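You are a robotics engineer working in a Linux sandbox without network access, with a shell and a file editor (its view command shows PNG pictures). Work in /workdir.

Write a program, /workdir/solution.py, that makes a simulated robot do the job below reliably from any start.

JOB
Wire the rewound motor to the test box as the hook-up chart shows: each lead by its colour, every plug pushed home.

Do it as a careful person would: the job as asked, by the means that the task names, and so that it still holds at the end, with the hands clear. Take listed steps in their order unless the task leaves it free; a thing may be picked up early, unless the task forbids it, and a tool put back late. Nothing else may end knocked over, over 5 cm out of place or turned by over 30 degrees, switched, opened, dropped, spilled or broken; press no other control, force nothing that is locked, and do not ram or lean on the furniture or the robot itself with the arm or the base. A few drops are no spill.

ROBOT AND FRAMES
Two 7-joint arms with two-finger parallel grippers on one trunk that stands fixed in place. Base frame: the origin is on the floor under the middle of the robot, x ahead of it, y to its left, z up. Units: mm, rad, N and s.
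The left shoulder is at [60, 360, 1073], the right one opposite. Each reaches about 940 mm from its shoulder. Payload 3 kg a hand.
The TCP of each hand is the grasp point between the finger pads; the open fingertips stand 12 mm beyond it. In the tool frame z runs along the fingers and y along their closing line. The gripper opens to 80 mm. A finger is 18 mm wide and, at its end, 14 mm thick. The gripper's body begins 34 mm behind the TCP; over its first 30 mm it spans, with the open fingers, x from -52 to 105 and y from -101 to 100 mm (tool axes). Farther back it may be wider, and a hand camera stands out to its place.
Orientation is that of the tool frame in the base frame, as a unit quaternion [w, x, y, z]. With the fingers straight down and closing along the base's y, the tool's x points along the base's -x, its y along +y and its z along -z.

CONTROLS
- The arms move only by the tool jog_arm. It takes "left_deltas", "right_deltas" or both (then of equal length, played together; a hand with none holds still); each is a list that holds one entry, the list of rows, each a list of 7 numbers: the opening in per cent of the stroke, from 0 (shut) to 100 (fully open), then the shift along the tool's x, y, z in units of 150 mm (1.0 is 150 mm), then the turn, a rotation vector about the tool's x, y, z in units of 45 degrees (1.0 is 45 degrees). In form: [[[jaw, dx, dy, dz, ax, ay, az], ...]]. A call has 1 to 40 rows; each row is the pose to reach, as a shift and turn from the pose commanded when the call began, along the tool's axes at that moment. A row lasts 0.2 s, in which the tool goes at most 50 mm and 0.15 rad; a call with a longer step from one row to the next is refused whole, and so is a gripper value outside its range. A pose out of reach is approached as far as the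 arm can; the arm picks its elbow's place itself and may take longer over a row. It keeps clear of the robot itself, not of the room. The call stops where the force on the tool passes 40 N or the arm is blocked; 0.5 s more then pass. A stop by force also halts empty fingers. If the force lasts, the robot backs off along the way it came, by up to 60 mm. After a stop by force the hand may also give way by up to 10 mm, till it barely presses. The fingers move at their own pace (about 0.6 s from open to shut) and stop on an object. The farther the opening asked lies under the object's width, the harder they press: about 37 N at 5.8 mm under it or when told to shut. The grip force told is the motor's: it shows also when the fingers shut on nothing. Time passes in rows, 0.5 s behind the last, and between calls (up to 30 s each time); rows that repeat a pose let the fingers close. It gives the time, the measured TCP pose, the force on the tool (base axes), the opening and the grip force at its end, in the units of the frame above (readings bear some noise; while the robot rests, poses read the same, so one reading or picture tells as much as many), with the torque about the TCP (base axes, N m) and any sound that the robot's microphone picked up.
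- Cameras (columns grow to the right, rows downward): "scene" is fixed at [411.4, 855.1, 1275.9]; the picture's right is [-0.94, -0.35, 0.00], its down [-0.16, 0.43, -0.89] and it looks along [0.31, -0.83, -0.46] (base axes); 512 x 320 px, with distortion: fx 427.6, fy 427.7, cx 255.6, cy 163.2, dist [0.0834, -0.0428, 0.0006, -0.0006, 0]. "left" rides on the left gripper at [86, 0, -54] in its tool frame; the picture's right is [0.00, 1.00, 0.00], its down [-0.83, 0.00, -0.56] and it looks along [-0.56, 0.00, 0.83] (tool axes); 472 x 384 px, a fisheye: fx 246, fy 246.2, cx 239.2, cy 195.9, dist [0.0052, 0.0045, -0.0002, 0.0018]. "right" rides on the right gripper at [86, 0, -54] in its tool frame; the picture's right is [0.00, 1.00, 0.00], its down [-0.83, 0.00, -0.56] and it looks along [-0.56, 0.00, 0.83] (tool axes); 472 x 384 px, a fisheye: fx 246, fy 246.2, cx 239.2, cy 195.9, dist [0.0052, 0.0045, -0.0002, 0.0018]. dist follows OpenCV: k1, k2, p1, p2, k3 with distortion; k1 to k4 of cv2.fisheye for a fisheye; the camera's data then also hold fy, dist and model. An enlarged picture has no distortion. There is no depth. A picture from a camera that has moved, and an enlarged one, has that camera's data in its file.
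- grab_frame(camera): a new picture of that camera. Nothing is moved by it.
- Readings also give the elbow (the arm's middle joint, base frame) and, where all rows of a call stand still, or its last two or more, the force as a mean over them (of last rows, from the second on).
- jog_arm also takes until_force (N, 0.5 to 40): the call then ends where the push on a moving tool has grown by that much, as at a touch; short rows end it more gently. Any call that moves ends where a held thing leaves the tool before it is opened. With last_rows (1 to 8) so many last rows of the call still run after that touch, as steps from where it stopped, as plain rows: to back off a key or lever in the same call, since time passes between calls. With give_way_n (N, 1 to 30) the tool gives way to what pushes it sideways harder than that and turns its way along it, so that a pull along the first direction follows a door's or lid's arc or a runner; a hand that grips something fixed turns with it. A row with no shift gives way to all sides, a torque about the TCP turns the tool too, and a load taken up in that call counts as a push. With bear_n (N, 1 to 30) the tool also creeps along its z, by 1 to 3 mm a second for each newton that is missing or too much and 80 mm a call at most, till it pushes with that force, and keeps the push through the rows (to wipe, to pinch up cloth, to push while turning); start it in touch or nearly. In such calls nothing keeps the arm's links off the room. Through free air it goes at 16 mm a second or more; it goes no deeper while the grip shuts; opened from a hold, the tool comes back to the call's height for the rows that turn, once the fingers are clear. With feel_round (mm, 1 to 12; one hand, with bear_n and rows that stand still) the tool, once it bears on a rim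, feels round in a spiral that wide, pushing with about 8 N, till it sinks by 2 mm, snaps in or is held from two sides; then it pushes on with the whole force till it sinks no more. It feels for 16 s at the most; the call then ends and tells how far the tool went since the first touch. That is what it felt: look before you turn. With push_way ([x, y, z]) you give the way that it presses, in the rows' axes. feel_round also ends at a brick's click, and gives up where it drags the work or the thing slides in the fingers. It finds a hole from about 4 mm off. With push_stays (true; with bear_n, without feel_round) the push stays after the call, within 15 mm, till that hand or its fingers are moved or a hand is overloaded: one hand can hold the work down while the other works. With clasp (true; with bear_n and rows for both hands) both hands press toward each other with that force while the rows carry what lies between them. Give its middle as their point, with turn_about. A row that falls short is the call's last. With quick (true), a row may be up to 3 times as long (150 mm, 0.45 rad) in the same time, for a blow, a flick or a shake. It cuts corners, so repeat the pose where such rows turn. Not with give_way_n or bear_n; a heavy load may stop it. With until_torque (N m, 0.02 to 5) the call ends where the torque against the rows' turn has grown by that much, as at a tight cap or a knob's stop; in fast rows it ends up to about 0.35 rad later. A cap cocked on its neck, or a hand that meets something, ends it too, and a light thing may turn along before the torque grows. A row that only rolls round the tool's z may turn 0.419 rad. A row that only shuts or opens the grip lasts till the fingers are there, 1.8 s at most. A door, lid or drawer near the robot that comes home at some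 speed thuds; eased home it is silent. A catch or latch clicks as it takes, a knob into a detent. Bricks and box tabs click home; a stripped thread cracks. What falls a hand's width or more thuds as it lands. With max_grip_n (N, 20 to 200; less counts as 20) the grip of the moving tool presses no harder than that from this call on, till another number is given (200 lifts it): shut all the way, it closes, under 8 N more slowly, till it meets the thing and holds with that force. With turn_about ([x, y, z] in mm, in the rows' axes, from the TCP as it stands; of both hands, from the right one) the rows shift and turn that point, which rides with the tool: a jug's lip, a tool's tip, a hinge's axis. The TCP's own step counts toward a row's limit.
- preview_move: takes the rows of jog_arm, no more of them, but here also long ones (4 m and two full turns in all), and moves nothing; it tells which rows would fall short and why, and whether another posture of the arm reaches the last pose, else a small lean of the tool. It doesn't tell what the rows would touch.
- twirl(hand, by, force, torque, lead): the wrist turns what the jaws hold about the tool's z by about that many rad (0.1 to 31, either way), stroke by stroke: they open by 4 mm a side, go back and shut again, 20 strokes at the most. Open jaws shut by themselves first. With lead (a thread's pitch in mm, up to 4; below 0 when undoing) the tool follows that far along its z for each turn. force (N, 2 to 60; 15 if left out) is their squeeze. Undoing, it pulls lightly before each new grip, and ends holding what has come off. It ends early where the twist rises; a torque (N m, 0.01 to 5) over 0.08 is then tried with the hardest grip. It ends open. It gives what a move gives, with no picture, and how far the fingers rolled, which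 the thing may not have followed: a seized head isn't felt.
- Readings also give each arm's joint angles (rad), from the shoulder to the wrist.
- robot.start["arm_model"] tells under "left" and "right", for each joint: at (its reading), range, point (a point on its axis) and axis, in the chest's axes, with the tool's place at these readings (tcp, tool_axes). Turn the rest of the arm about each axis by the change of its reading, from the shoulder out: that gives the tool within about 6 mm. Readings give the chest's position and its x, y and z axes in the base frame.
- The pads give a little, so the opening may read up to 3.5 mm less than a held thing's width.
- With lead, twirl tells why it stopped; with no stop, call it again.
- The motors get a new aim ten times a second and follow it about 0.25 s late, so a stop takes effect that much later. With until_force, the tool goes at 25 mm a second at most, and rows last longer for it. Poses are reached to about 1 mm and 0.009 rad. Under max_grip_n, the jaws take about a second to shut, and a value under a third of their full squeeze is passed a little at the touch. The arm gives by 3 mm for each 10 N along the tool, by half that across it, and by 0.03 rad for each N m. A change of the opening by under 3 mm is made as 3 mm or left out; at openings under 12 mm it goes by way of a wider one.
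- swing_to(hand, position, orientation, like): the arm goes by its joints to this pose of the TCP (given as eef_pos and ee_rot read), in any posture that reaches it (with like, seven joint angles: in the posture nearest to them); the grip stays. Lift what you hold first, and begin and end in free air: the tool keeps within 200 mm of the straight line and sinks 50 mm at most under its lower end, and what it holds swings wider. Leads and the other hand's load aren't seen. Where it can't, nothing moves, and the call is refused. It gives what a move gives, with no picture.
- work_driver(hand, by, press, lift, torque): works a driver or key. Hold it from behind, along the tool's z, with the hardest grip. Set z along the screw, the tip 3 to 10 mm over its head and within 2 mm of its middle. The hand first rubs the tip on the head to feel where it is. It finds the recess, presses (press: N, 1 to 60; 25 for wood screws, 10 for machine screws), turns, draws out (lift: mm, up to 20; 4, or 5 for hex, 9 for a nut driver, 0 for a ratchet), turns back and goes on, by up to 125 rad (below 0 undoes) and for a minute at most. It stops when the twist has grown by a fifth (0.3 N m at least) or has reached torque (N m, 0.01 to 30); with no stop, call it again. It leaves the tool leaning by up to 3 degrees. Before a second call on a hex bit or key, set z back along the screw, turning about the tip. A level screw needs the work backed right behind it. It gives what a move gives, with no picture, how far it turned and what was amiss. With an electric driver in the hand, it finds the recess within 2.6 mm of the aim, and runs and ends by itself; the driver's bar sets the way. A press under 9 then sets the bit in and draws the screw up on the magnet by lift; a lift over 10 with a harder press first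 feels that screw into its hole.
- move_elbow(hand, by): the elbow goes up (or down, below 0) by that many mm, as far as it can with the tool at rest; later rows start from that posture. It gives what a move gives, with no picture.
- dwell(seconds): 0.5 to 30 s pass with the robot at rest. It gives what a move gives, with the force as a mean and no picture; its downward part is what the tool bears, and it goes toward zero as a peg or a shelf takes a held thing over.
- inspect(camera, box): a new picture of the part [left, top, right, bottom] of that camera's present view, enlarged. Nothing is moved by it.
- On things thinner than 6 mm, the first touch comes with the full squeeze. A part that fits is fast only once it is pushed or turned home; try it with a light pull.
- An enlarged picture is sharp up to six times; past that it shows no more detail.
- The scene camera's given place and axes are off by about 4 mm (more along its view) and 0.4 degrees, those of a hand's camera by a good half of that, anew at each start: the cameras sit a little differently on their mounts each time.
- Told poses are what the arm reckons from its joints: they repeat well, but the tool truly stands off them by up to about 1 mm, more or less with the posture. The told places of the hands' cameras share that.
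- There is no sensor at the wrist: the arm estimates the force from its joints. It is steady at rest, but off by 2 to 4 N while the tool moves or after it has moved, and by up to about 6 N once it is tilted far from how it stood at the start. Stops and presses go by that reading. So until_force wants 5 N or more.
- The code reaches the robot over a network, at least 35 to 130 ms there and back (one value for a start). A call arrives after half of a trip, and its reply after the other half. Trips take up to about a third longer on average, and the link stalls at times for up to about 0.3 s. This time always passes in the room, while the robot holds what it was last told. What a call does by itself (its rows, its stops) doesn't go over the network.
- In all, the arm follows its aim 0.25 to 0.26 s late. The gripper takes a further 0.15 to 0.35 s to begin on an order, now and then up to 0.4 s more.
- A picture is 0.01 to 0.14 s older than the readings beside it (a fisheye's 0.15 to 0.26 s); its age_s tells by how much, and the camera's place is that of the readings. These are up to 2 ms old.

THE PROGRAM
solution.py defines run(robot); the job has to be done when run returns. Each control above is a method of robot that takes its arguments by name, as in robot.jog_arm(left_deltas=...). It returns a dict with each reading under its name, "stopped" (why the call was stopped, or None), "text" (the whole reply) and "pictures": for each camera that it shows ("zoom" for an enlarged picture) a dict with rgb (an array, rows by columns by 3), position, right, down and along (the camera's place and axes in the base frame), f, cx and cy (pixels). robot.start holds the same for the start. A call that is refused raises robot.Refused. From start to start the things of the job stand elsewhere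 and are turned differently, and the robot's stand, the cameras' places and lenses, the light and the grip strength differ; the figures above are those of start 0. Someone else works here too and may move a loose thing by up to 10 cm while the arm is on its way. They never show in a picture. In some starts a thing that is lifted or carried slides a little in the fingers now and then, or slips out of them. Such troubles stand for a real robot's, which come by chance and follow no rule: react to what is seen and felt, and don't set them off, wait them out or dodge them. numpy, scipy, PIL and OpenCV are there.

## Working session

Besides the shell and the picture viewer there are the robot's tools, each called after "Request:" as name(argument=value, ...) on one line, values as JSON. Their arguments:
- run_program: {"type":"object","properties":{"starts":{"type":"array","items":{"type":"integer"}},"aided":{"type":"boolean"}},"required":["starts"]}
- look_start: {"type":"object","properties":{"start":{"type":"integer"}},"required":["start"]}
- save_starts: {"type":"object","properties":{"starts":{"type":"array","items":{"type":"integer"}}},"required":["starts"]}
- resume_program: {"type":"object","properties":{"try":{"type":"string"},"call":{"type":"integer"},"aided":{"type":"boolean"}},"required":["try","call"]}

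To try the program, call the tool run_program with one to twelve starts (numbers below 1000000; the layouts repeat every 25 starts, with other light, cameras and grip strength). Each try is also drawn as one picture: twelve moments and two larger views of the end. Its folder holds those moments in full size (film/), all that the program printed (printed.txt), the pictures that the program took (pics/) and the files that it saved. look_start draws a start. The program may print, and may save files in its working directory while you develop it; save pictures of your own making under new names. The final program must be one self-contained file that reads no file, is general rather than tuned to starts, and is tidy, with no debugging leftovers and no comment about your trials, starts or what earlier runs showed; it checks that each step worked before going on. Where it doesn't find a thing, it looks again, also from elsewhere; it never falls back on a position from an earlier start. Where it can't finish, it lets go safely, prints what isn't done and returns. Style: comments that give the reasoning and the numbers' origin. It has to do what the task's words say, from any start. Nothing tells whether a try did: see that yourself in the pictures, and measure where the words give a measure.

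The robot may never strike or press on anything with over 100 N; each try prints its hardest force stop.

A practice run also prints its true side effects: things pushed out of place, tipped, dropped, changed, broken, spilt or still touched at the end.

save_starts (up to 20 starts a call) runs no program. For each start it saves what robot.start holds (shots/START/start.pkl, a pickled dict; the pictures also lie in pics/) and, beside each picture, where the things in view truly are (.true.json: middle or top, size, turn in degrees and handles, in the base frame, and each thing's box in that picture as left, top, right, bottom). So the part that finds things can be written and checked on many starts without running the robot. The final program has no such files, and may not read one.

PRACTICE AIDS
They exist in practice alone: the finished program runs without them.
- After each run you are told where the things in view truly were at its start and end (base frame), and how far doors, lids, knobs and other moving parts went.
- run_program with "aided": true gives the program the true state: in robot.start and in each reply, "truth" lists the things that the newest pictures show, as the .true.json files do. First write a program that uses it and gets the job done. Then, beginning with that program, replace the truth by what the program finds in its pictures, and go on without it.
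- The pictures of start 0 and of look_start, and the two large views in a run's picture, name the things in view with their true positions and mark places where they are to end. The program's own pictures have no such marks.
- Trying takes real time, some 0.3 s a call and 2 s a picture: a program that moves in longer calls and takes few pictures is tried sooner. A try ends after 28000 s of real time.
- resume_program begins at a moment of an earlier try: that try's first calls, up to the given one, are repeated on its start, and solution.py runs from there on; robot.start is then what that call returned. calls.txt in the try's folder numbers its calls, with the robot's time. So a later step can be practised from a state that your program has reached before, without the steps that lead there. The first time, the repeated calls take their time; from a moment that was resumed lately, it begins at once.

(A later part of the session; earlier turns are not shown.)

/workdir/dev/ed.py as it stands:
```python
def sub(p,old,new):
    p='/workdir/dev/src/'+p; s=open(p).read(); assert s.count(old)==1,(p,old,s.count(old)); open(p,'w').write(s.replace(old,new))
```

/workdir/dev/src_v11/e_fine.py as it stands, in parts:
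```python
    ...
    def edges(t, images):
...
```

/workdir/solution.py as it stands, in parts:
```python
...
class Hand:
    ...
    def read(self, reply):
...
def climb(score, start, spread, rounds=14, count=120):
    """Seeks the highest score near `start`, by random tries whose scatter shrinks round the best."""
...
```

View /workdir/runs/071_start236/film.png

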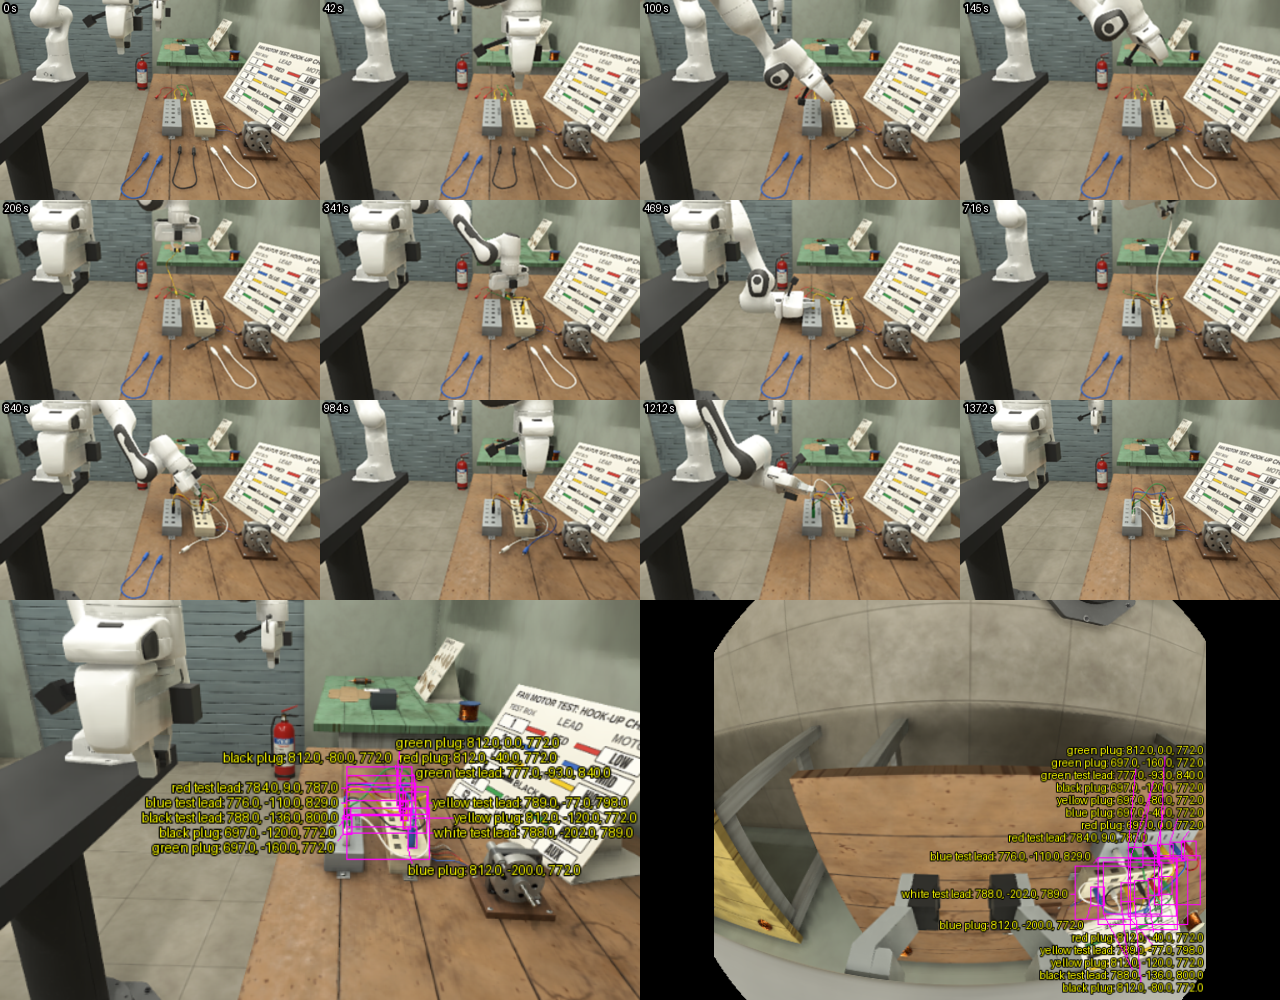

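```bash
cd /workdir; python3 - <<'E'
import ast,re,collections
src=open('solution.py').read()
t=ast.parse(src)
defs=[]
for n in ast.walk(t):
    if isinstance(n,(ast.FunctionDef,ast.ClassDef)): defs.append(n.name)
for n in t.body:
    if isinstance(n,ast.Assign):
        for x in n.targets:
            for y in ast.walk(x):
                if isinstance(y,ast.Name): defs.append(y.id)
    if isinstance(n,(ast.Import,ast.ImportFrom)):
        for a in n.names: defs.append(a.asname or a.name)
use=collections.Counter()
for n in ast.walk(t):
    if isinstance(n,ast.Name) and isinstance(n.ctx,ast.Load): use[n.id]+=1
    if isinstance(n,ast.Attribute) and isinstance(n.ctx,ast.Load): use[n.attr]+=1
print('unused:',[d for d in defs if not use[d] and not d.startswith('__')])
st={n.attr for n in ast.walk(t) if isinstance(n,ast.Attribute) and isinstance(n.ctx,ast.Store)}
print('attrs never read:',[a for a in st if not use[a]])
for f in ast.walk(t):
    if isinstance(f,ast.FunctionDef):
        s={n.id for n in ast.walk(f) if isinstance(n,ast.Name) and isinstance(n.ctx,ast.Store)}|{a.arg for a in f.args.args}
        l={n.id for n in ast.walk(f) if isinstance(n,ast.Name) and isinstance(n.ctx,ast.Load)}
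        u=[x for x in s-l if x not in('_','self')]
        if u: print(f.name,u)
E
grep -n -i -E "open\(|imwrite|\.save|pickle|truth|start [0-9]|layout|trial|earlier run|debug" solution.py
```

```text
unused: []
attrs never read: []
measure_held ['fit']
```

```bash
cd /workdir/dev; grep -n "def measure_held" -A32 src/*.py | cut -c1-190
```

```text
src/e_fine.py:29:def measure_held(views, tip, axis, doubt):
src/e_fine.py-30-    """Fits the outline of the plug in the fingers. Tip and axis are in the tool frame, as guess and as result.
src/e_fine.py-31-
src/e_fine.py-32-    The plug stands still in the pictures while its background changes, so their median keeps only its edges.
src/e_fine.py-33-    `doubt` is for the shift along the plug, across the view and toward the eye (mm), and for two tilts (degrees).
src/e_fine.py-34-    """
src/e_fine.py-35-    view = views[-1]
src/e_fine.py-36-    eye = (view.eye - view.p) @ view.R
src/e_fine.py-37-    toward = unit((eye - tip) - axis * ((eye - tip) @ axis))
src/e_fine.py-38-    across = np.cross(axis, toward)
src/e_fine.py-39-    parts = outline((tip - eye) @ axis, (eye - tip) @ toward)
src/e_fine.py-40-    spread = np.array([*doubt, 0.015])      # the last is for the width, which varies as the faceted body is rolled
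src/e_fine.py-41-
src/e_fine.py-42-    def pose(t):        # it tilts about the middle of the pads' hold, 36 mm behind its tip
src/e_fine.py-43-        middle = tip - 36 * axis + t[:, :1] * axis + t[:, 1:2] * across + t[:, 2:3] * toward
src/e_fine.py-44-        return middle, unit(axis + np.radians(t[:, 3:4]) * toward + np.radians(t[:, 4:5]) * across)
src/e_fine.py-45-
src/e_fine.py-46-    def edges(t, images):
src/e_fine.py-47-        middle, a = pose(t)
src/e_fine.py-48-        w = unit(np.cross(a, toward))
src/e_fine.py-49-        total = 0
src/e_fine.py-50-        for part, image in zip(parts, images):
src/e_fine.py-51-            radial = part[:, 1:2] * w[:, None] + part[:, 2:3] * np.cross(w, a)[:, None]
src/e_fine.py-52-            points = middle[:, None] + (36 - part[:, :1]) * a[:, None] + radial * (1 + t[:, None, 5:])
src/e_fine.py-53-            total = total + view.sample(image, view.p + points @ view.R.T).mean(1)
src/e_fine.py-54-        return total - np.log1p((t / spread) ** 2) @ (0.05, 0.05, 0.05, 0.2, 0.05, 0.1)
src/e_fine.py-55-
src/e_fine.py-56-    pixel = norm(eye - tip) / view.focal[0]
src/e_fine.py-57-    coarse, fine = (np.median([slopes(v, blur) for v in views], 0) for blur in (0.45 / pixel, 1.5))
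src/e_fine.py-58-    shifts = np.stack(np.meshgrid(*(np.linspace(-2.5, 2.5, n) for n in (21, 11, 7, 7)), 0, 0), -1).reshape(-1, 6) * spread
src/e_fine.py-59-    starts = []
src/e_fine.py-60-    for t in shifts[np.argsort(-edges(shifts, coarse))[:300]]:
src/e_fine.py-61-        if len(starts) < 6 and all(norm((t - other) / spread) > 1.5 for other in starts):
```

```bash
cd /workdir/dev; sed -n 61,76p src/e_fine.py | cut -c1-190
```

```text
        if len(starts) < 6 and all(norm((t - other) / spread) > 1.5 for other in starts):
            starts.append(t)
    found = [climb(lambda t: edges(t, coarse), t, spread * 0.4, 8)[0] for t in starts]
    t, fit = max((climb(lambda t: edges(t, fine), t, spread * 0.2, 24) for t in found), key=lambda f: f[1])
    middle, a = pose(t[None])
    log("   held", t, "q", fit - float(fine[0].mean() + fine[1].mean()), "tip", middle[0] + 36 * a[0])  #DBG
    return middle[0] + 36 * a[0], a[0]


def measure_socket(view, guess):
    """The middle of the dark collar near `guess`, and how clear its edge is: over 0.5 if nothing hides it."""
    rim = heading(np.arange(0, 360, 6.0))

    def contrast(centres, image, gap):
        at = view.project(centres[:, None] + SOCKET_RADIUS * rim)
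        along = np.roll(at, 1, 1) - np.roll(at, -1, 1)
```

```bash
cd /workdir/dev; python3 - <<'E'
from ed import sub
sub('e_fine.py','    t, fit = max((climb(lambda t: edges(t, fine), t, spread * 0.2, 24) for t in found), key=lambda f: f[1])\n','    t, _ = max((climb(lambda t: edges(t, fine), t, spread * 0.2, 24) for t in found), key=lambda f: f[1])\n')
sub('e_fine.py','"q", fit - float','"q", _ - float')
E
python3 build.py --final; cp -r src src_v12; cp ../solution.py solution_v12_final.py; wc -l ../solution.py
```

```text
1791 lines
1791 ../solution.py
```

Request:
run_program(starts=[12,13,14,15,16])

```text
start 12: the program ran to its end; ended at 1276 s after 668 calls; force stops 0; side effects: none; picture: runs/072_start12/film.png
truly, at the start (base frame, mm): red test lead middle [633.0, 299.0, 725.0]; red plug middle [572.0, 216.0, 726.0], turned 158.0 degrees; red plug middle [607.0, 195.0, 726.0], turned 157.0 degrees; blue test lead middle [586.0, -326.0, 723.0]; blue plug middle [549.0, -228.0, 726.0], turned 178.0 degrees; blue plug middle [593.0, -222.0, 726.0], turned 120.0 degrees; yellow test lead middle [668.0, 289.0, 722.0]; yellow plug middle [664.0, 183.0, 726.0], turned 13.0 degrees; yellow plug middle [707.0, 191.0, 726.0], turned 178.0 degrees; black test lead middle [681.0, -410.0, 723.0]; black plug middle [659.0, -307.0, 726.0], turned 170.0 degrees; black plug middle [703.0, -307.0, 726.0], turned 9.0 degrees; green test lead middle [843.0, 276.0, 722.0]; green plug middle [832.0, 172.0, 726.0], turned 11.0 degrees; green plug middle [875.0, 176.0, 726.0], turned 180.0 degrees; white test lead middle [791.0, -375.0, 723.0]
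truly, at the end (base frame, mm): red test lead middle [736.0, 54.0, 789.0]; red plug middle [762.0, 10.0, 772.0], turned 162.0 degrees; red plug middle [647.0, 50.0, 772.0], turned -45.0 degrees; blue test lead middle [724.0, -62.0, 831.0]; blue plug middle [762.0, -150.0, 772.0], turned 18.0 degrees; blue plug middle [647.0, 10.0, 772.0], turned -66.0 degrees; yellow test lead middle [735.0, -12.0, 821.0]; yellow plug middle [762.0, -70.0, 772.0], turned 163.0 degrees; yellow plug middle [647.0, -30.0, 772.0], turned 28.0 degrees; black test lead middle [741.0, -85.0, 822.0]; black plug middle [762.0, -30.0, 772.0], turned 12.0 degrees; black plug middle [647.0, -70.0, 772.0], turned -179.0 degrees; green test lead middle [726.0, -28.0, 837.0]; green plug middle [762.0, 50.0, 772.0], turned 166.0 degrees; green plug middle [647.0, -110.0, 772.0], turned -89.0 degrees; white test lead middle [737.0, -152.0, 790.0]
The chart asks for red from test socket 1 to motor socket 2; yellow from test socket 3 to motor socket 4; green from test socket 5 to motor socket 1; blue from test socket 2 to motor socket 6; black from test socket 4 to motor socket 3; white from test socket 6 to motor socket 5 (counted from the left).
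All twelve plugs have snapped home.

start 13: the program ran to its end; ended at 1372 s after 701 calls; force stops 1, the hardest at 46 N; side effects: none; picture: runs/072_start13/film.png
truly, at the start (base frame, mm): red test lead middle [583.0, 354.0, 722.0]; red plug middle [549.0, 254.0, 726.0], turned -1.0 degrees; red plug middle [593.0, 249.0, 726.0], turned 161.0 degrees; blue test lead middle [597.0, -288.0, 724.0]; blue plug middle [551.0, -187.0, 726.0], turned 15.0 degrees; blue plug middle [597.0, -188.0, 726.0], turned -166.0 degrees; yellow test lead middle [695.0, 356.0, 722.0]; yellow plug middle [654.0, 259.0, 726.0], turned -7.0 degrees; yellow plug middle [697.0, 251.0, 726.0], turned 161.0 degrees; black test lead middle [662.0, -286.0, 723.0]; black plug middle [648.0, -187.0, 726.0], turned 176.0 degrees; black plug middle [690.0, -180.0, 726.0], turned 173.0 degrees; green test lead middle [832.0, 403.0, 722.0]; green plug middle [768.0, 319.0, 726.0], turned -20.0 degrees; green plug middle [808.0, 300.0, 726.0], turned 148.0 degrees; white test lead middle [820.0, -293.0, 723.0]
truly, at the end (base frame, mm): red test lead middle [739.0, 152.0, 789.0]; red plug middle [762.0, 110.0, 772.0], turned 152.0 degrees; red plug middle [647.0, 150.0, 772.0], turned -42.0 degrees; blue test lead middle [727.0, 42.0, 834.0]; blue plug middle [647.0, 110.0, 772.0], turned 45.0 degrees; blue plug middle [762.0, -50.0, 772.0], turned 19.0 degrees; yellow test lead middle [706.0, 16.0, 810.0]; yellow plug middle [762.0, 30.0, 772.0], turned 157.0 degrees; yellow plug middle [647.0, 70.0, 772.0], turned 1.0 degrees; black test lead middle [746.0, 24.0, 794.0]; black plug middle [647.0, 30.0, 772.0], turned 46.0 degrees; black plug middle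 [762.0, 70.0, 772.0], turned 10.0 degrees; green test lead middle [714.0, 91.0, 817.0]; green plug middle [762.0, 150.0, 772.0], turned 149.0 degrees; green plug middle [647.0, -10.0, 772.0], turned -77.0 degrees; white test lead middle [726.0, -64.0, 792.0]
The chart asks for red from test socket 1 to motor socket 2; yellow from test socket 3 to motor socket 4; green from test socket 5 to motor socket 1; blue from test socket 2 to motor socket 6; black from test socket 4 to motor socket 3; white from test socket 6 to motor socket 5 (counted from the left).
All twelve plugs have snapped home.

start 14: the program ran to its end; ended at 1472 s after 748 calls; force stops 0; side effects: none; picture: runs/072_start14/film.png
truly, at the start (base frame, mm): red test lead middle [634.0, 214.0, 722.0]; red plug middle [632.0, 109.0, 726.0], turned 17.0 degrees; red plug middle [675.0, 117.0, 726.0], turned 179.0 degrees; blue test lead middle [614.0, -475.0, 723.0]; blue plug middle [630.0, -371.0, 726.0], turned 149.0 degrees; blue plug middle [671.0, -386.0, 726.0], turned 92.0 degrees; yellow test lead middle [747.0, 162.0, 722.0]; yellow plug middle [723.0, 59.0, 726.0], turned 3.0 degrees; yellow plug middle [767.0, 58.0, 726.0], turned 171.0 degrees; black test lead middle [762.0, -470.0, 723.0]; black plug middle [736.0, -368.0, 726.0], turned 172.0 degrees; black plug middle [780.0, -366.0, 726.0], turned 10.0 degrees; green test lead middle [843.0, 181.0, 722.0]; green plug middle [805.0, 83.0, 726.0], turned -3.0 degrees; green plug middle [849.0, 76.0, 726.0], turned 165.0 degrees; white test lead middle [854.0, -499.0, 723.0]
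truly, at the end (base frame, mm): red test lead middle [786.0, -44.0, 787.0]; red plug middle [812.0, -90.0, 772.0], turned 165.0 degrees; red plug middle [697.0, -50.0, 772.0], turned -49.0 degrees; blue test lead middle [774.0, -165.0, 840.0]; blue plug middle [812.0, -250.0, 772.0], turned 11.0 degrees; blue plug middle [697.0, -90.0, 772.0], turned -80.0 degrees; yellow test lead middle [783.0, -120.0, 847.0]; yellow plug middle [812.0, -170.0, 772.0], turned -98.0 degrees; yellow plug middle [697.0, -130.0, 772.0], turned -11.0 degrees; black test lead middle [780.0, -178.0, 832.0]; black plug middle [812.0, -130.0, 772.0], turned 11.0 degrees; black plug middle [697.0, -170.0, 772.0], turned -179.0 degrees; green test lead middle [767.0, -122.0, 833.0]; green plug middle [812.0, -50.0, 772.0], turned 157.0 degrees; green plug middle [697.0, -210.0, 772.0], turned -80.0 degrees; white test lead middle [777.0, -258.0, 849.0]
The chart asks for red from test socket 1 to motor socket 2; yellow from test socket 3 to motor socket 4; green from test socket 5 to motor socket 1; blue from test socket 2 to motor socket 6; black from test socket 4 to motor socket 3; white from test socket 6 to motor socket 5 (counted from the left).
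All twelve plugs have snapped home.

start 15: the program ran to its end; ended at 1267 s after 677 calls; force stops 0; side effects: none; picture: runs/072_start15/film.png
truly, at the start (base frame, mm): red test lead middle [593.0, 317.0, 724.0]; red plug middle [569.0, 213.0, 726.0], turned 175.0 degrees; red plug middle [615.0, 215.0, 726.0], turned -168.0 degrees; blue test lead middle [558.0, -364.0, 723.0]; blue plug middle [557.0, -259.0, 726.0], turned 158.0 degrees; blue plug middle [600.0, -267.0, 726.0], turned 101.0 degrees; yellow test lead middle [632.0, 298.0, 722.0]; yellow plug middle [669.0, 199.0, 726.0], turned 38.0 degrees; yellow plug middle [706.0, 223.0, 726.0], turned -160.0 degrees; black test lead middle [676.0, -348.0, 723.0]; black plug middle [653.0, -245.0, 726.0], turned 170.0 degrees; black plug middle [697.0, -245.0, 726.0], turned 9.0 degrees; green test lead middle [795.0, 287.0, 722.0]; green plug middle [756.0, 189.0, 726.0], turned -4.0 degrees; green plug middle [799.0, 182.0, 726.0], turned 164.0 degrees; white test lead middle [810.0, -359.0, 723.0]
truly, at the end (base frame, mm): red test lead middle [736.0, 56.0, 787.0]; red plug middle [762.0, 10.0, 772.0], turned 169.0 degrees; red plug middle [647.0, 50.0, 772.0], turned -53.0 degrees; blue test lead middle [717.0, -68.0, 836.0]; blue plug middle [762.0, -150.0, 772.0], turned 15.0 degrees; blue plug middle [647.0, 10.0, 772.0], turned -81.0 degrees; yellow test lead middle [722.0, -47.0, 848.0]; yellow plug middle [762.0, -70.0, 772.0], turned 169.0 degrees; yellow plug middle [647.0, -30.0, 772.0], turned 6.0 degrees; black test lead middle [719.0, -50.0, 845.0]; black plug middle [762.0, -30.0, 772.0], turned 8.0 degrees; black plug middle [647.0, -70.0, 772.0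], turned -168.0 degrees; green test lead middle [721.0, -24.0, 833.0]; green plug middle [762.0, 50.0, 772.0], turned 166.0 degrees; green plug middle [647.0, -110.0, 772.0], turned -83.0 degrees; white test lead middle [737.0, -155.0, 788.0]
The chart asks for red from test socket 1 to motor socket 2; yellow from test socket 3 to motor socket 4; green from test socket 5 to motor socket 1; blue from test socket 2 to motor socket 6; black from test socket 4 to motor socket 3; white from test socket 6 to motor socket 5 (counted from the left).
All twelve plugs have snapped home.

start 16: the program ran to its end; ended at 1371 s after 748 calls; force stops 0; side effects: none; picture: runs/072_start16/film.png
truly, at the start (base frame, mm): red test lead middle [605.0, 233.0, 722.0]; red plug middle [558.0, 139.0, 726.0], turned -6.0 degrees; red plug middle [601.0, 128.0, 726.0], turned 145.0 degrees; blue test lead middle [595.0, -389.0, 723.0]; blue plug middle [587.0, -284.0, 726.0], turned 162.0 degrees; blue plug middle [631.0, -290.0, 726.0], turned 104.0 degrees; yellow test lead middle [679.0, 315.0, 723.0]; yellow plug middle [657.0, 210.0, 726.0], turned 114.0 degrees; yellow plug middle [697.0, 214.0, 727.0], turned -37.0 degrees; black test lead middle [688.0, -382.0, 723.0]; black plug middle [676.0, -277.0, 726.0], turned 164.0 degrees; black plug middle [720.0, -282.0, 726.0], turned 3.0 degrees; green test lead middle [744.0, 257.0, 724.0]; green plug middle [776.0, 156.0, 726.0], turned -150.0 degrees; green plug middle [814.0, 177.0, 726.0], turned -151.0 degrees; white test lead middle [792.0, -367.0, 723.0]
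truly, at the end (base frame, mm): red test lead middle [738.0, 53.0, 789.0]; red plug middle [762.0, 10.0, 772.0], turned 163.0 degrees; red plug middle [647.0, 50.0, 772.0], turned -46.0 degrees; blue test lead middle [732.0, -50.0, 823.0]; blue plug middle [647.0, 10.0, 772.0], turned 42.0 degrees; blue plug middle [762.0, -150.0, 772.0], turned 28.0 degrees; yellow test lead middle [753.0, -24.0, 806.0]; yellow plug middle [647.0, -30.0, 772.0], turned -126.0 degrees; yellow plug middle [762.0, -70.0, 772.0], turned 169.0 degrees; black test lead middle [741.0, -83.0, 808.0]; black plug middle [762.0, -30.0, 772.0], turned 19.0 degrees; black plug middle [647.0, -70.0, 772.0], turned -175.0 degrees; green test lead middle [725.0, -37.0, 836.0]; green plug middle [762.0, 50.0, 772.0], turned 165.0 degrees; green plug middle [647.0, -110.0, 772.0], turned -113.0 degrees; white test lead middle [737.0, -153.0, 788.0]
The chart asks for red from test socket 1 to motor socket 2; yellow from test socket 3 to motor socket 4; green from test socket 5 to motor socket 1; blue from test socket 2 to motor socket 6; black from test socket 4 to motor socket 3; white from test socket 6 to motor socket 5 (counted from the left).
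With the yellow lead, the pin did not meet the box.
All twelve plugs have snapped home.
```

```bash
cd /workdir/runs; ls 072_start13 072_start13/film; ls 072_start13/pics | wc -l; ls 072_start13/pics | tail -6; grep -n -i -E "stop" 072_start13/calls.txt | cut -c1-220 | grep -v -i "grown\|touch" | head; head -5 072_start13/calls.txt | cut -c1-200
```

```text
072_start13:
calls.txt
film
film.png
pics
printed.txt
solution.py

072_start13/film:
00_0s.png
01_42s.png
02_98s.png
03_144s.png
04_212s.png
05_331s.png
06_463s.png
07_714s.png
08_836s.png
09_975s.png
10_1202s.png
11_1372s.png
276
735_zoom.json
735_zoom.png
756_zoom.json
756_zoom.png
758_zoom.json
758_zoom.png
1 0.8 s jog_arm
2 2.2 s jog_arm
3 2.4 s grab_frame
4 3.3 s inspect
5 5.9 s jog_arm
```

```bash
cd /workdir/runs; awk '{ $1="";$2="";$3=""; print }' 072_start13/calls.txt | sort | uniq -c | sort -rn | head; cat 072_start13/printed.txt | cut -c1-200; ls 072_start13/pics | grep png | tr '\n' ' '; cat ../dev/sh.py
```

```text
    428    jog_arm
    138    swing_to
    133    inspect
      2    grab_frame
The chart asks for red from test socket 1 to motor socket 2; yellow from test socket 3 to motor socket 4; green from test socket 5 to motor socket 1; blue from test socket 2 to motor socket 6; black f
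All twelve plugs have snapped home.
000_left.png 000_right.png 000_scene.png 003_right.png 004_zoom.png 016_left.png 019_zoom.png 022_zoom.png 027_zoom.png 029_zoom.png 036_zoom.png 038_zoom.png 042_zoom.png 044_zoom.png 049_zoom.png 052_zoom.png 069_zoom.png 072_zoom.png 075_zoom.png 080_zoom.png 084_zoom.png 103_zoom.png 105_zoom.png 111_zoom.png 113_zoom.png 117_zoom.png 119_zoom.png 134_zoom.png 137_zoom.png 140_zoom.png 143_zoom.png 147_zoom.png 164_zoom.png 166_zoom.png 169_zoom.png 171_zoom.png 179_zoom.png 181_zoom.png 192_zoom.png 195_zoom.png 198_zoom.png 202_zoom.png 205_zoom.png 227_zoom.png 229_zoom.png 237_zoom.png 239_zoom.png 250_zoom.png 253_zoom.png 257_zoom.png 260_zoom.png 263_zoom.png 283_zoom.png 285_zoom.png 289_zoom.png 291_zoom.png 304_zoom.png 307_zoom.png 310_zoom.png 313_zoom.png 317_zoom.png 333_zoom.png 335_zoom.png 341_zoom.png 343_zoom.png 346_zoom.png 349_zoom.png 362_zoom.png 365_zoom.png 368_zoom.png 371_zoom.png 374_zoom.png 404_zoom.png 406_zoom.png 412_zoom.png 414_zoom.png 417_zoom.png 419_zoom.png 432_zoom.png 435_zoom.png 438_zoom.png 441_zoom.png 444_zoom.png 459_zoom.png 461_zoom.png 465_zoom.png 467_zoom.png 470_zoom.png 472_zoom.png 485_zoom.png 488_zoom.png 491_zoom.png 495_zoom.png 498_zoom.png 513_zoom.png 515_zoom.png 520_zoom.png 522_zoom.png 536_zoom.png 538_zoom.png 541_zoom.png 544_zoom.png 550_zoom.png 552_zoom.png 562_zoom.png 565_zoom.png 568_zoom.png 571_zoom.png 574_zoom.png 594_zoom.png 596_zoom.png 602_zoom.png 604_zoom.png 615_zoom.png 618_zoom.png 621_zoom.png 624_zoom.png 627_zoom.png 647_zoom.png 649_zoom.png 656_zoom.png 658_zoom.png 669_zoom.png 672_zoom.png 675_zoom.png 678_zoom.png 681_zoom.png 701_zoom.png 704_zoom.png 711_zoom.png 713_zoom.png 723_zoom.png 726_zoom.png 729_zoom.png 732_zoom.png 735_zoom.png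 756_zoom.png 758_zoom.png from dv import *
import sys
ims=[]; run=None
for a in sys.argv[3:]:
    if '_' in a: run=a; continue
    n=int(a); im=top(V(run,n).rgb); cv2.putText(im,str(n),(8,34),0,1.1,(255,0,255),2); ims.append(im)
sheet(ims,int(sys.argv[1]),float(sys.argv[2]))
```

View /workdir/runs/072_start13/film.png

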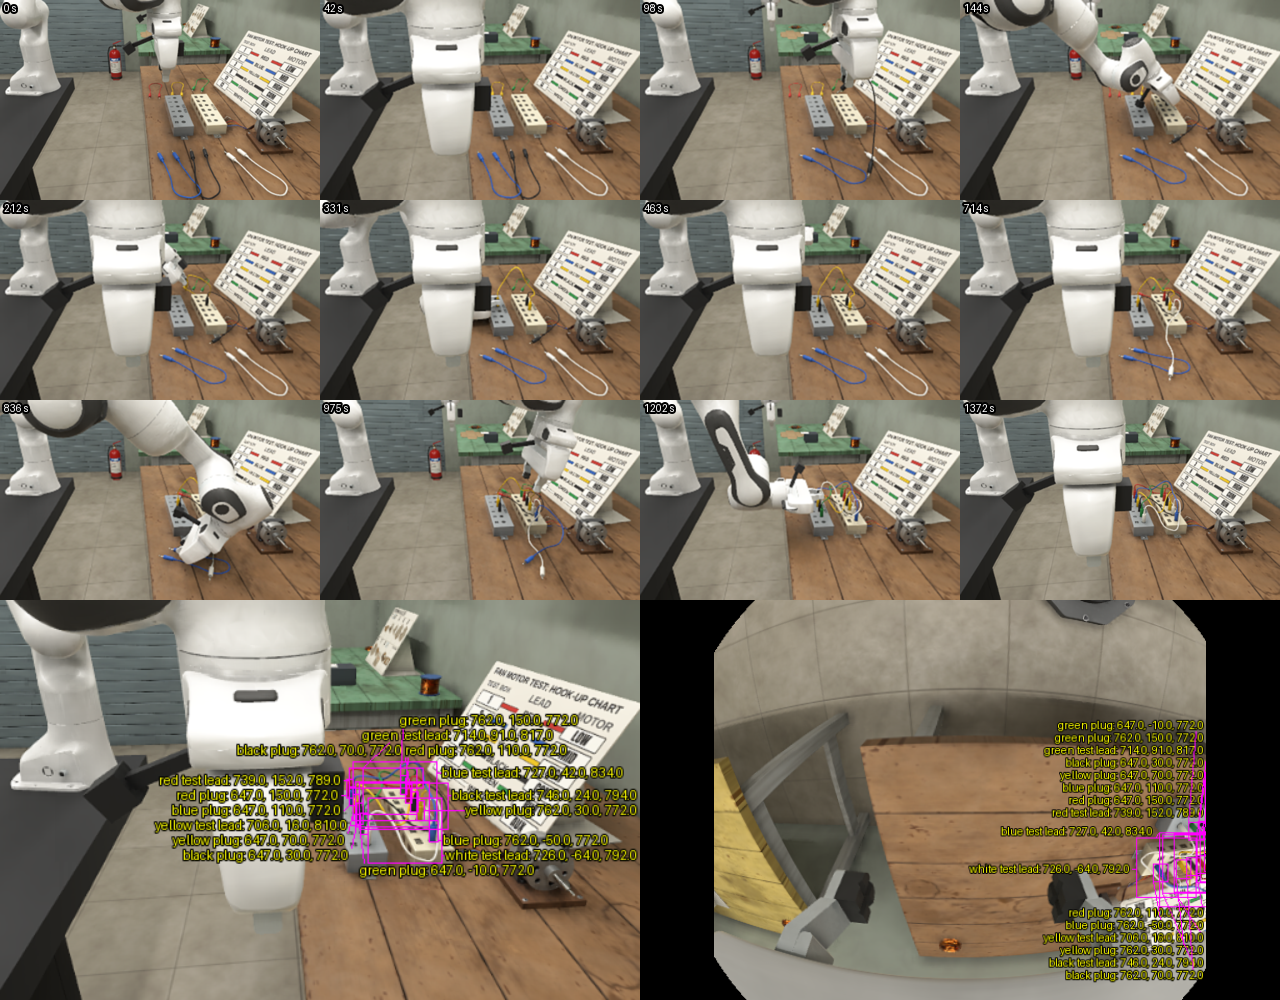

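```bash
cd /workdir/dev; cat > fin.py <<'E'
import sys,glob,cv2,numpy as np
rows=[]
for run in sys.argv[1:]:
    fs=sorted(glob.glob(f'/workdir/runs/{run}/pics/*_zoom.png'),key=lambda f:int(f.split('/')[-1].split('_')[0]))
    ims=[]
    for f in (fs[0],fs[-2],fs[-1]):
        im=cv2.imread(f); s=380/im.shape[0]; im=cv2.resize(im,None,fx=s,fy=s,interpolation=cv2.INTER_AREA); ims.append(im)
    r=np.hstack(ims); cv2.putText(r,run,(5,22),0,0.7,(255,0,255),2); rows.append(r)
w=max(r.shape[1] for r in rows)
cv2.imwrite('m1.png',np.vstack([np.pad(r,((0,0),(0,w-r.shape[1]),(0,0))) for r in rows]))
print(w,cv2.imread(fs[-1]).shape)
E
python3 fin.py 072_start12 072_start13 072_start14 072_start15 072_start16
```

```text
1140 (472, 472, 3)
```

View /workdir/dev/m1.png

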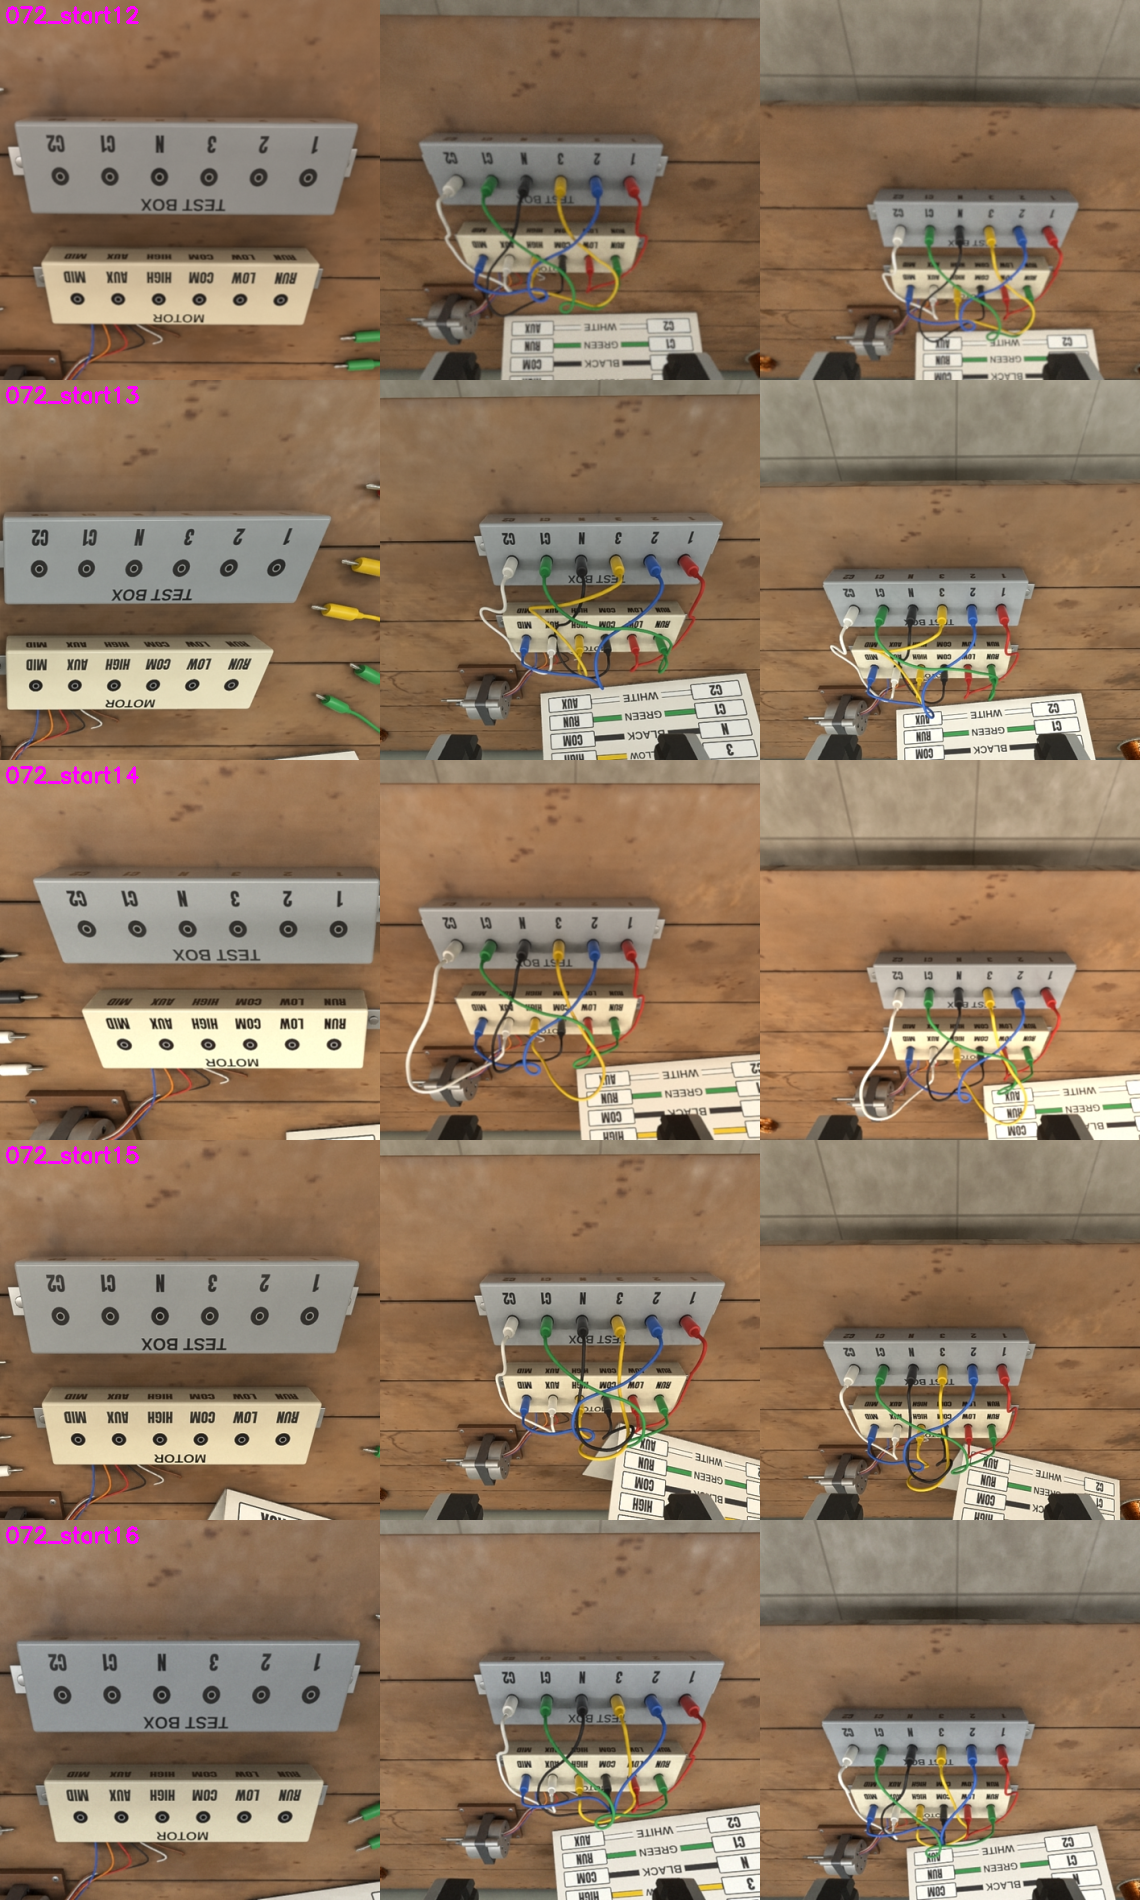

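```bash
cd /workdir/dev; cat > ct.py <<'E'
import sys,glob
run=sys.argv[1]
L=[l.split() for l in open(f'/workdir/runs/{run}/calls.txt')]
ps=sorted(int(f.split('/')[-1].split('_')[0]) for f in glob.glob(f'/workdir/runs/{run}/pics/*.png'))
ps=[p for p in ps if p>0]
k=0;t=0;out=[]
lo,hi=int(sys.argv[2]),int(sys.argv[3])
for n,tt,_,name in L:
    tt=float(tt)
    if name in('inspect','grab_frame'):
        s=f'\n[pic {ps[k]} call {n} t{tt:.0f}]'; k+=1
    else: s=f'{name[0]}{tt-t:.1f}'
    t=tt
    if k and lo<=ps[k-1]<=hi: out.append(s)
print(' '.join(out))
E
python3 ct.py 072_start13 0 800 | awk 'NF>14'; sed -n '/def seat/,$p' src/g_insert.py | grep -v DBG | cut -c1-150
```

```text
[pic 52 call 42 t67] j1.1 j2.2 j1.7 j8.7 j7.3 j1.2 s1.8 s1.7 j5.1 j3.5 j3.0 
[pic 84 call 67 t117] j1.3 j2.6 j1.9 j1.6 j1.6 j4.9 j4.8 j4.8 j1.5 j1.4 j2.4 j6.6 s2.6 j2.7 
[pic 119 call 96 t178] j1.2 j2.2 j1.7 j8.8 j7.3 j1.2 s1.8 s1.7 j4.8 j3.4 j3.1 
[pic 147 call 120 t227] j1.6 j2.7 j1.8 j1.6 j1.7 j4.9 j4.8 j1.5 j1.4 j2.4 j6.3 s2.7 j2.8 
[pic 205 call 172 t317] j1.5 j2.6 j1.9 j1.6 j1.6 j4.9 j4.8 j4.9 j1.4 j1.4 j2.4 j8.1 j0.8 s2.3 s1.8 s1.7 s1.6 s2.1 j1.2 
[pic 263 call 226 t415] j1.6 j2.6 j1.9 j1.6 j1.6 j4.8 j4.9 j1.4 j1.6 j2.5 j7.9 j0.8 s2.2 s1.8 s2.0 s2.0 j2.1 
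[pic 291 call 251 t468] j1.1 j2.3 j1.6 j8.9 j7.3 j1.2 s1.8 s1.8 j4.8 j3.5 j3.0 
[pic 317 call 275 t517] j1.3 j2.6 j1.9 j1.6 j1.6 j4.9 j4.8 j1.4 j1.7 j2.4 j6.2 s1.9 s1.7 j1.9 
[pic 349 call 305 t577] j1.1 j2.3 j1.6 j8.8 j7.4 j1.3 s2.0 s1.8 j4.8 j3.5 j3.0 
[pic 374 call 329 t627] j1.4 j2.7 j1.8 j1.8 j1.6 j4.9 j4.8 j4.8 j4.9 j1.6 j1.2 j1.4 j1.3 j1.4 j4.4 j0.8 j4.9 j4.8 j4.9 j4.8 j4.7 j1.0 j2.5 j2.4 j5.6 s1.9 j2.1 
[pic 419 call 371 t730] j1.2 j2.2 j1.6 j8.9 j7.3 j1.3 s3.2 s2.1 j5.0 j3.6 j3.1 
[pic 444 call 395 t781] j1.6 j2.6 j2.7 j1.8 j1.6 j1.7 j4.8 j1.4 j1.7 j2.4 j6.0 s2.7 j3.0 
[pic 472 call 422 t834] j1.1 j2.2 j1.7 j8.8 j7.4 j1.2 s2.3 s1.5 j5.1 j3.5 j3.1 
[pic 498 call 446 t885] j1.6 j2.7 j1.8 j1.6 j1.7 j4.8 j4.8 j4.9 j1.4 j1.6 j2.5 j6.2 s2.1 j2.0 
[pic 522 call 469 t936] j1.2 j2.2 j1.6 j5.1 s1.8 j1.2 j1.7 j1.6 j8.8 j1.9 s1.5 s1.6 j2.0 
[pic 574 call 520 t1020] j1.6 j2.6 j1.9 j1.6 j1.6 j4.9 j4.8 j1.6 j1.5 j2.4 j8.0 j0.8 s2.1 s1.7 s2.5 s1.6 s3.3 j1.3 
[pic 627 call 571 t1115] j1.6 j2.6 j1.9 j1.6 j1.6 j4.9 j4.8 j4.8 j1.4 j1.5 j2.4 j7.8 s2.1 s1.9 s1.7 s2.3 s2.2 j2.2 
[pic 681 call 623 t1214] j1.6 j2.7 j1.9 j1.6 j1.6 j4.9 j4.8 j4.9 j1.4 j1.4 j2.4 j8.2 j0.8 s2.2 s1.8 s1.9 s1.5 s2.4 j1.8 
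[pic 735 call 676 t1312] j1.7 j2.6 j1.9 j1.6 j1.7 j4.8 j4.8 j4.9 j1.4 j1.6 j2.4 j8.0 j0.8 s2.4 s1.9 s1.9 s2.5 s1.8 j3.1 
```

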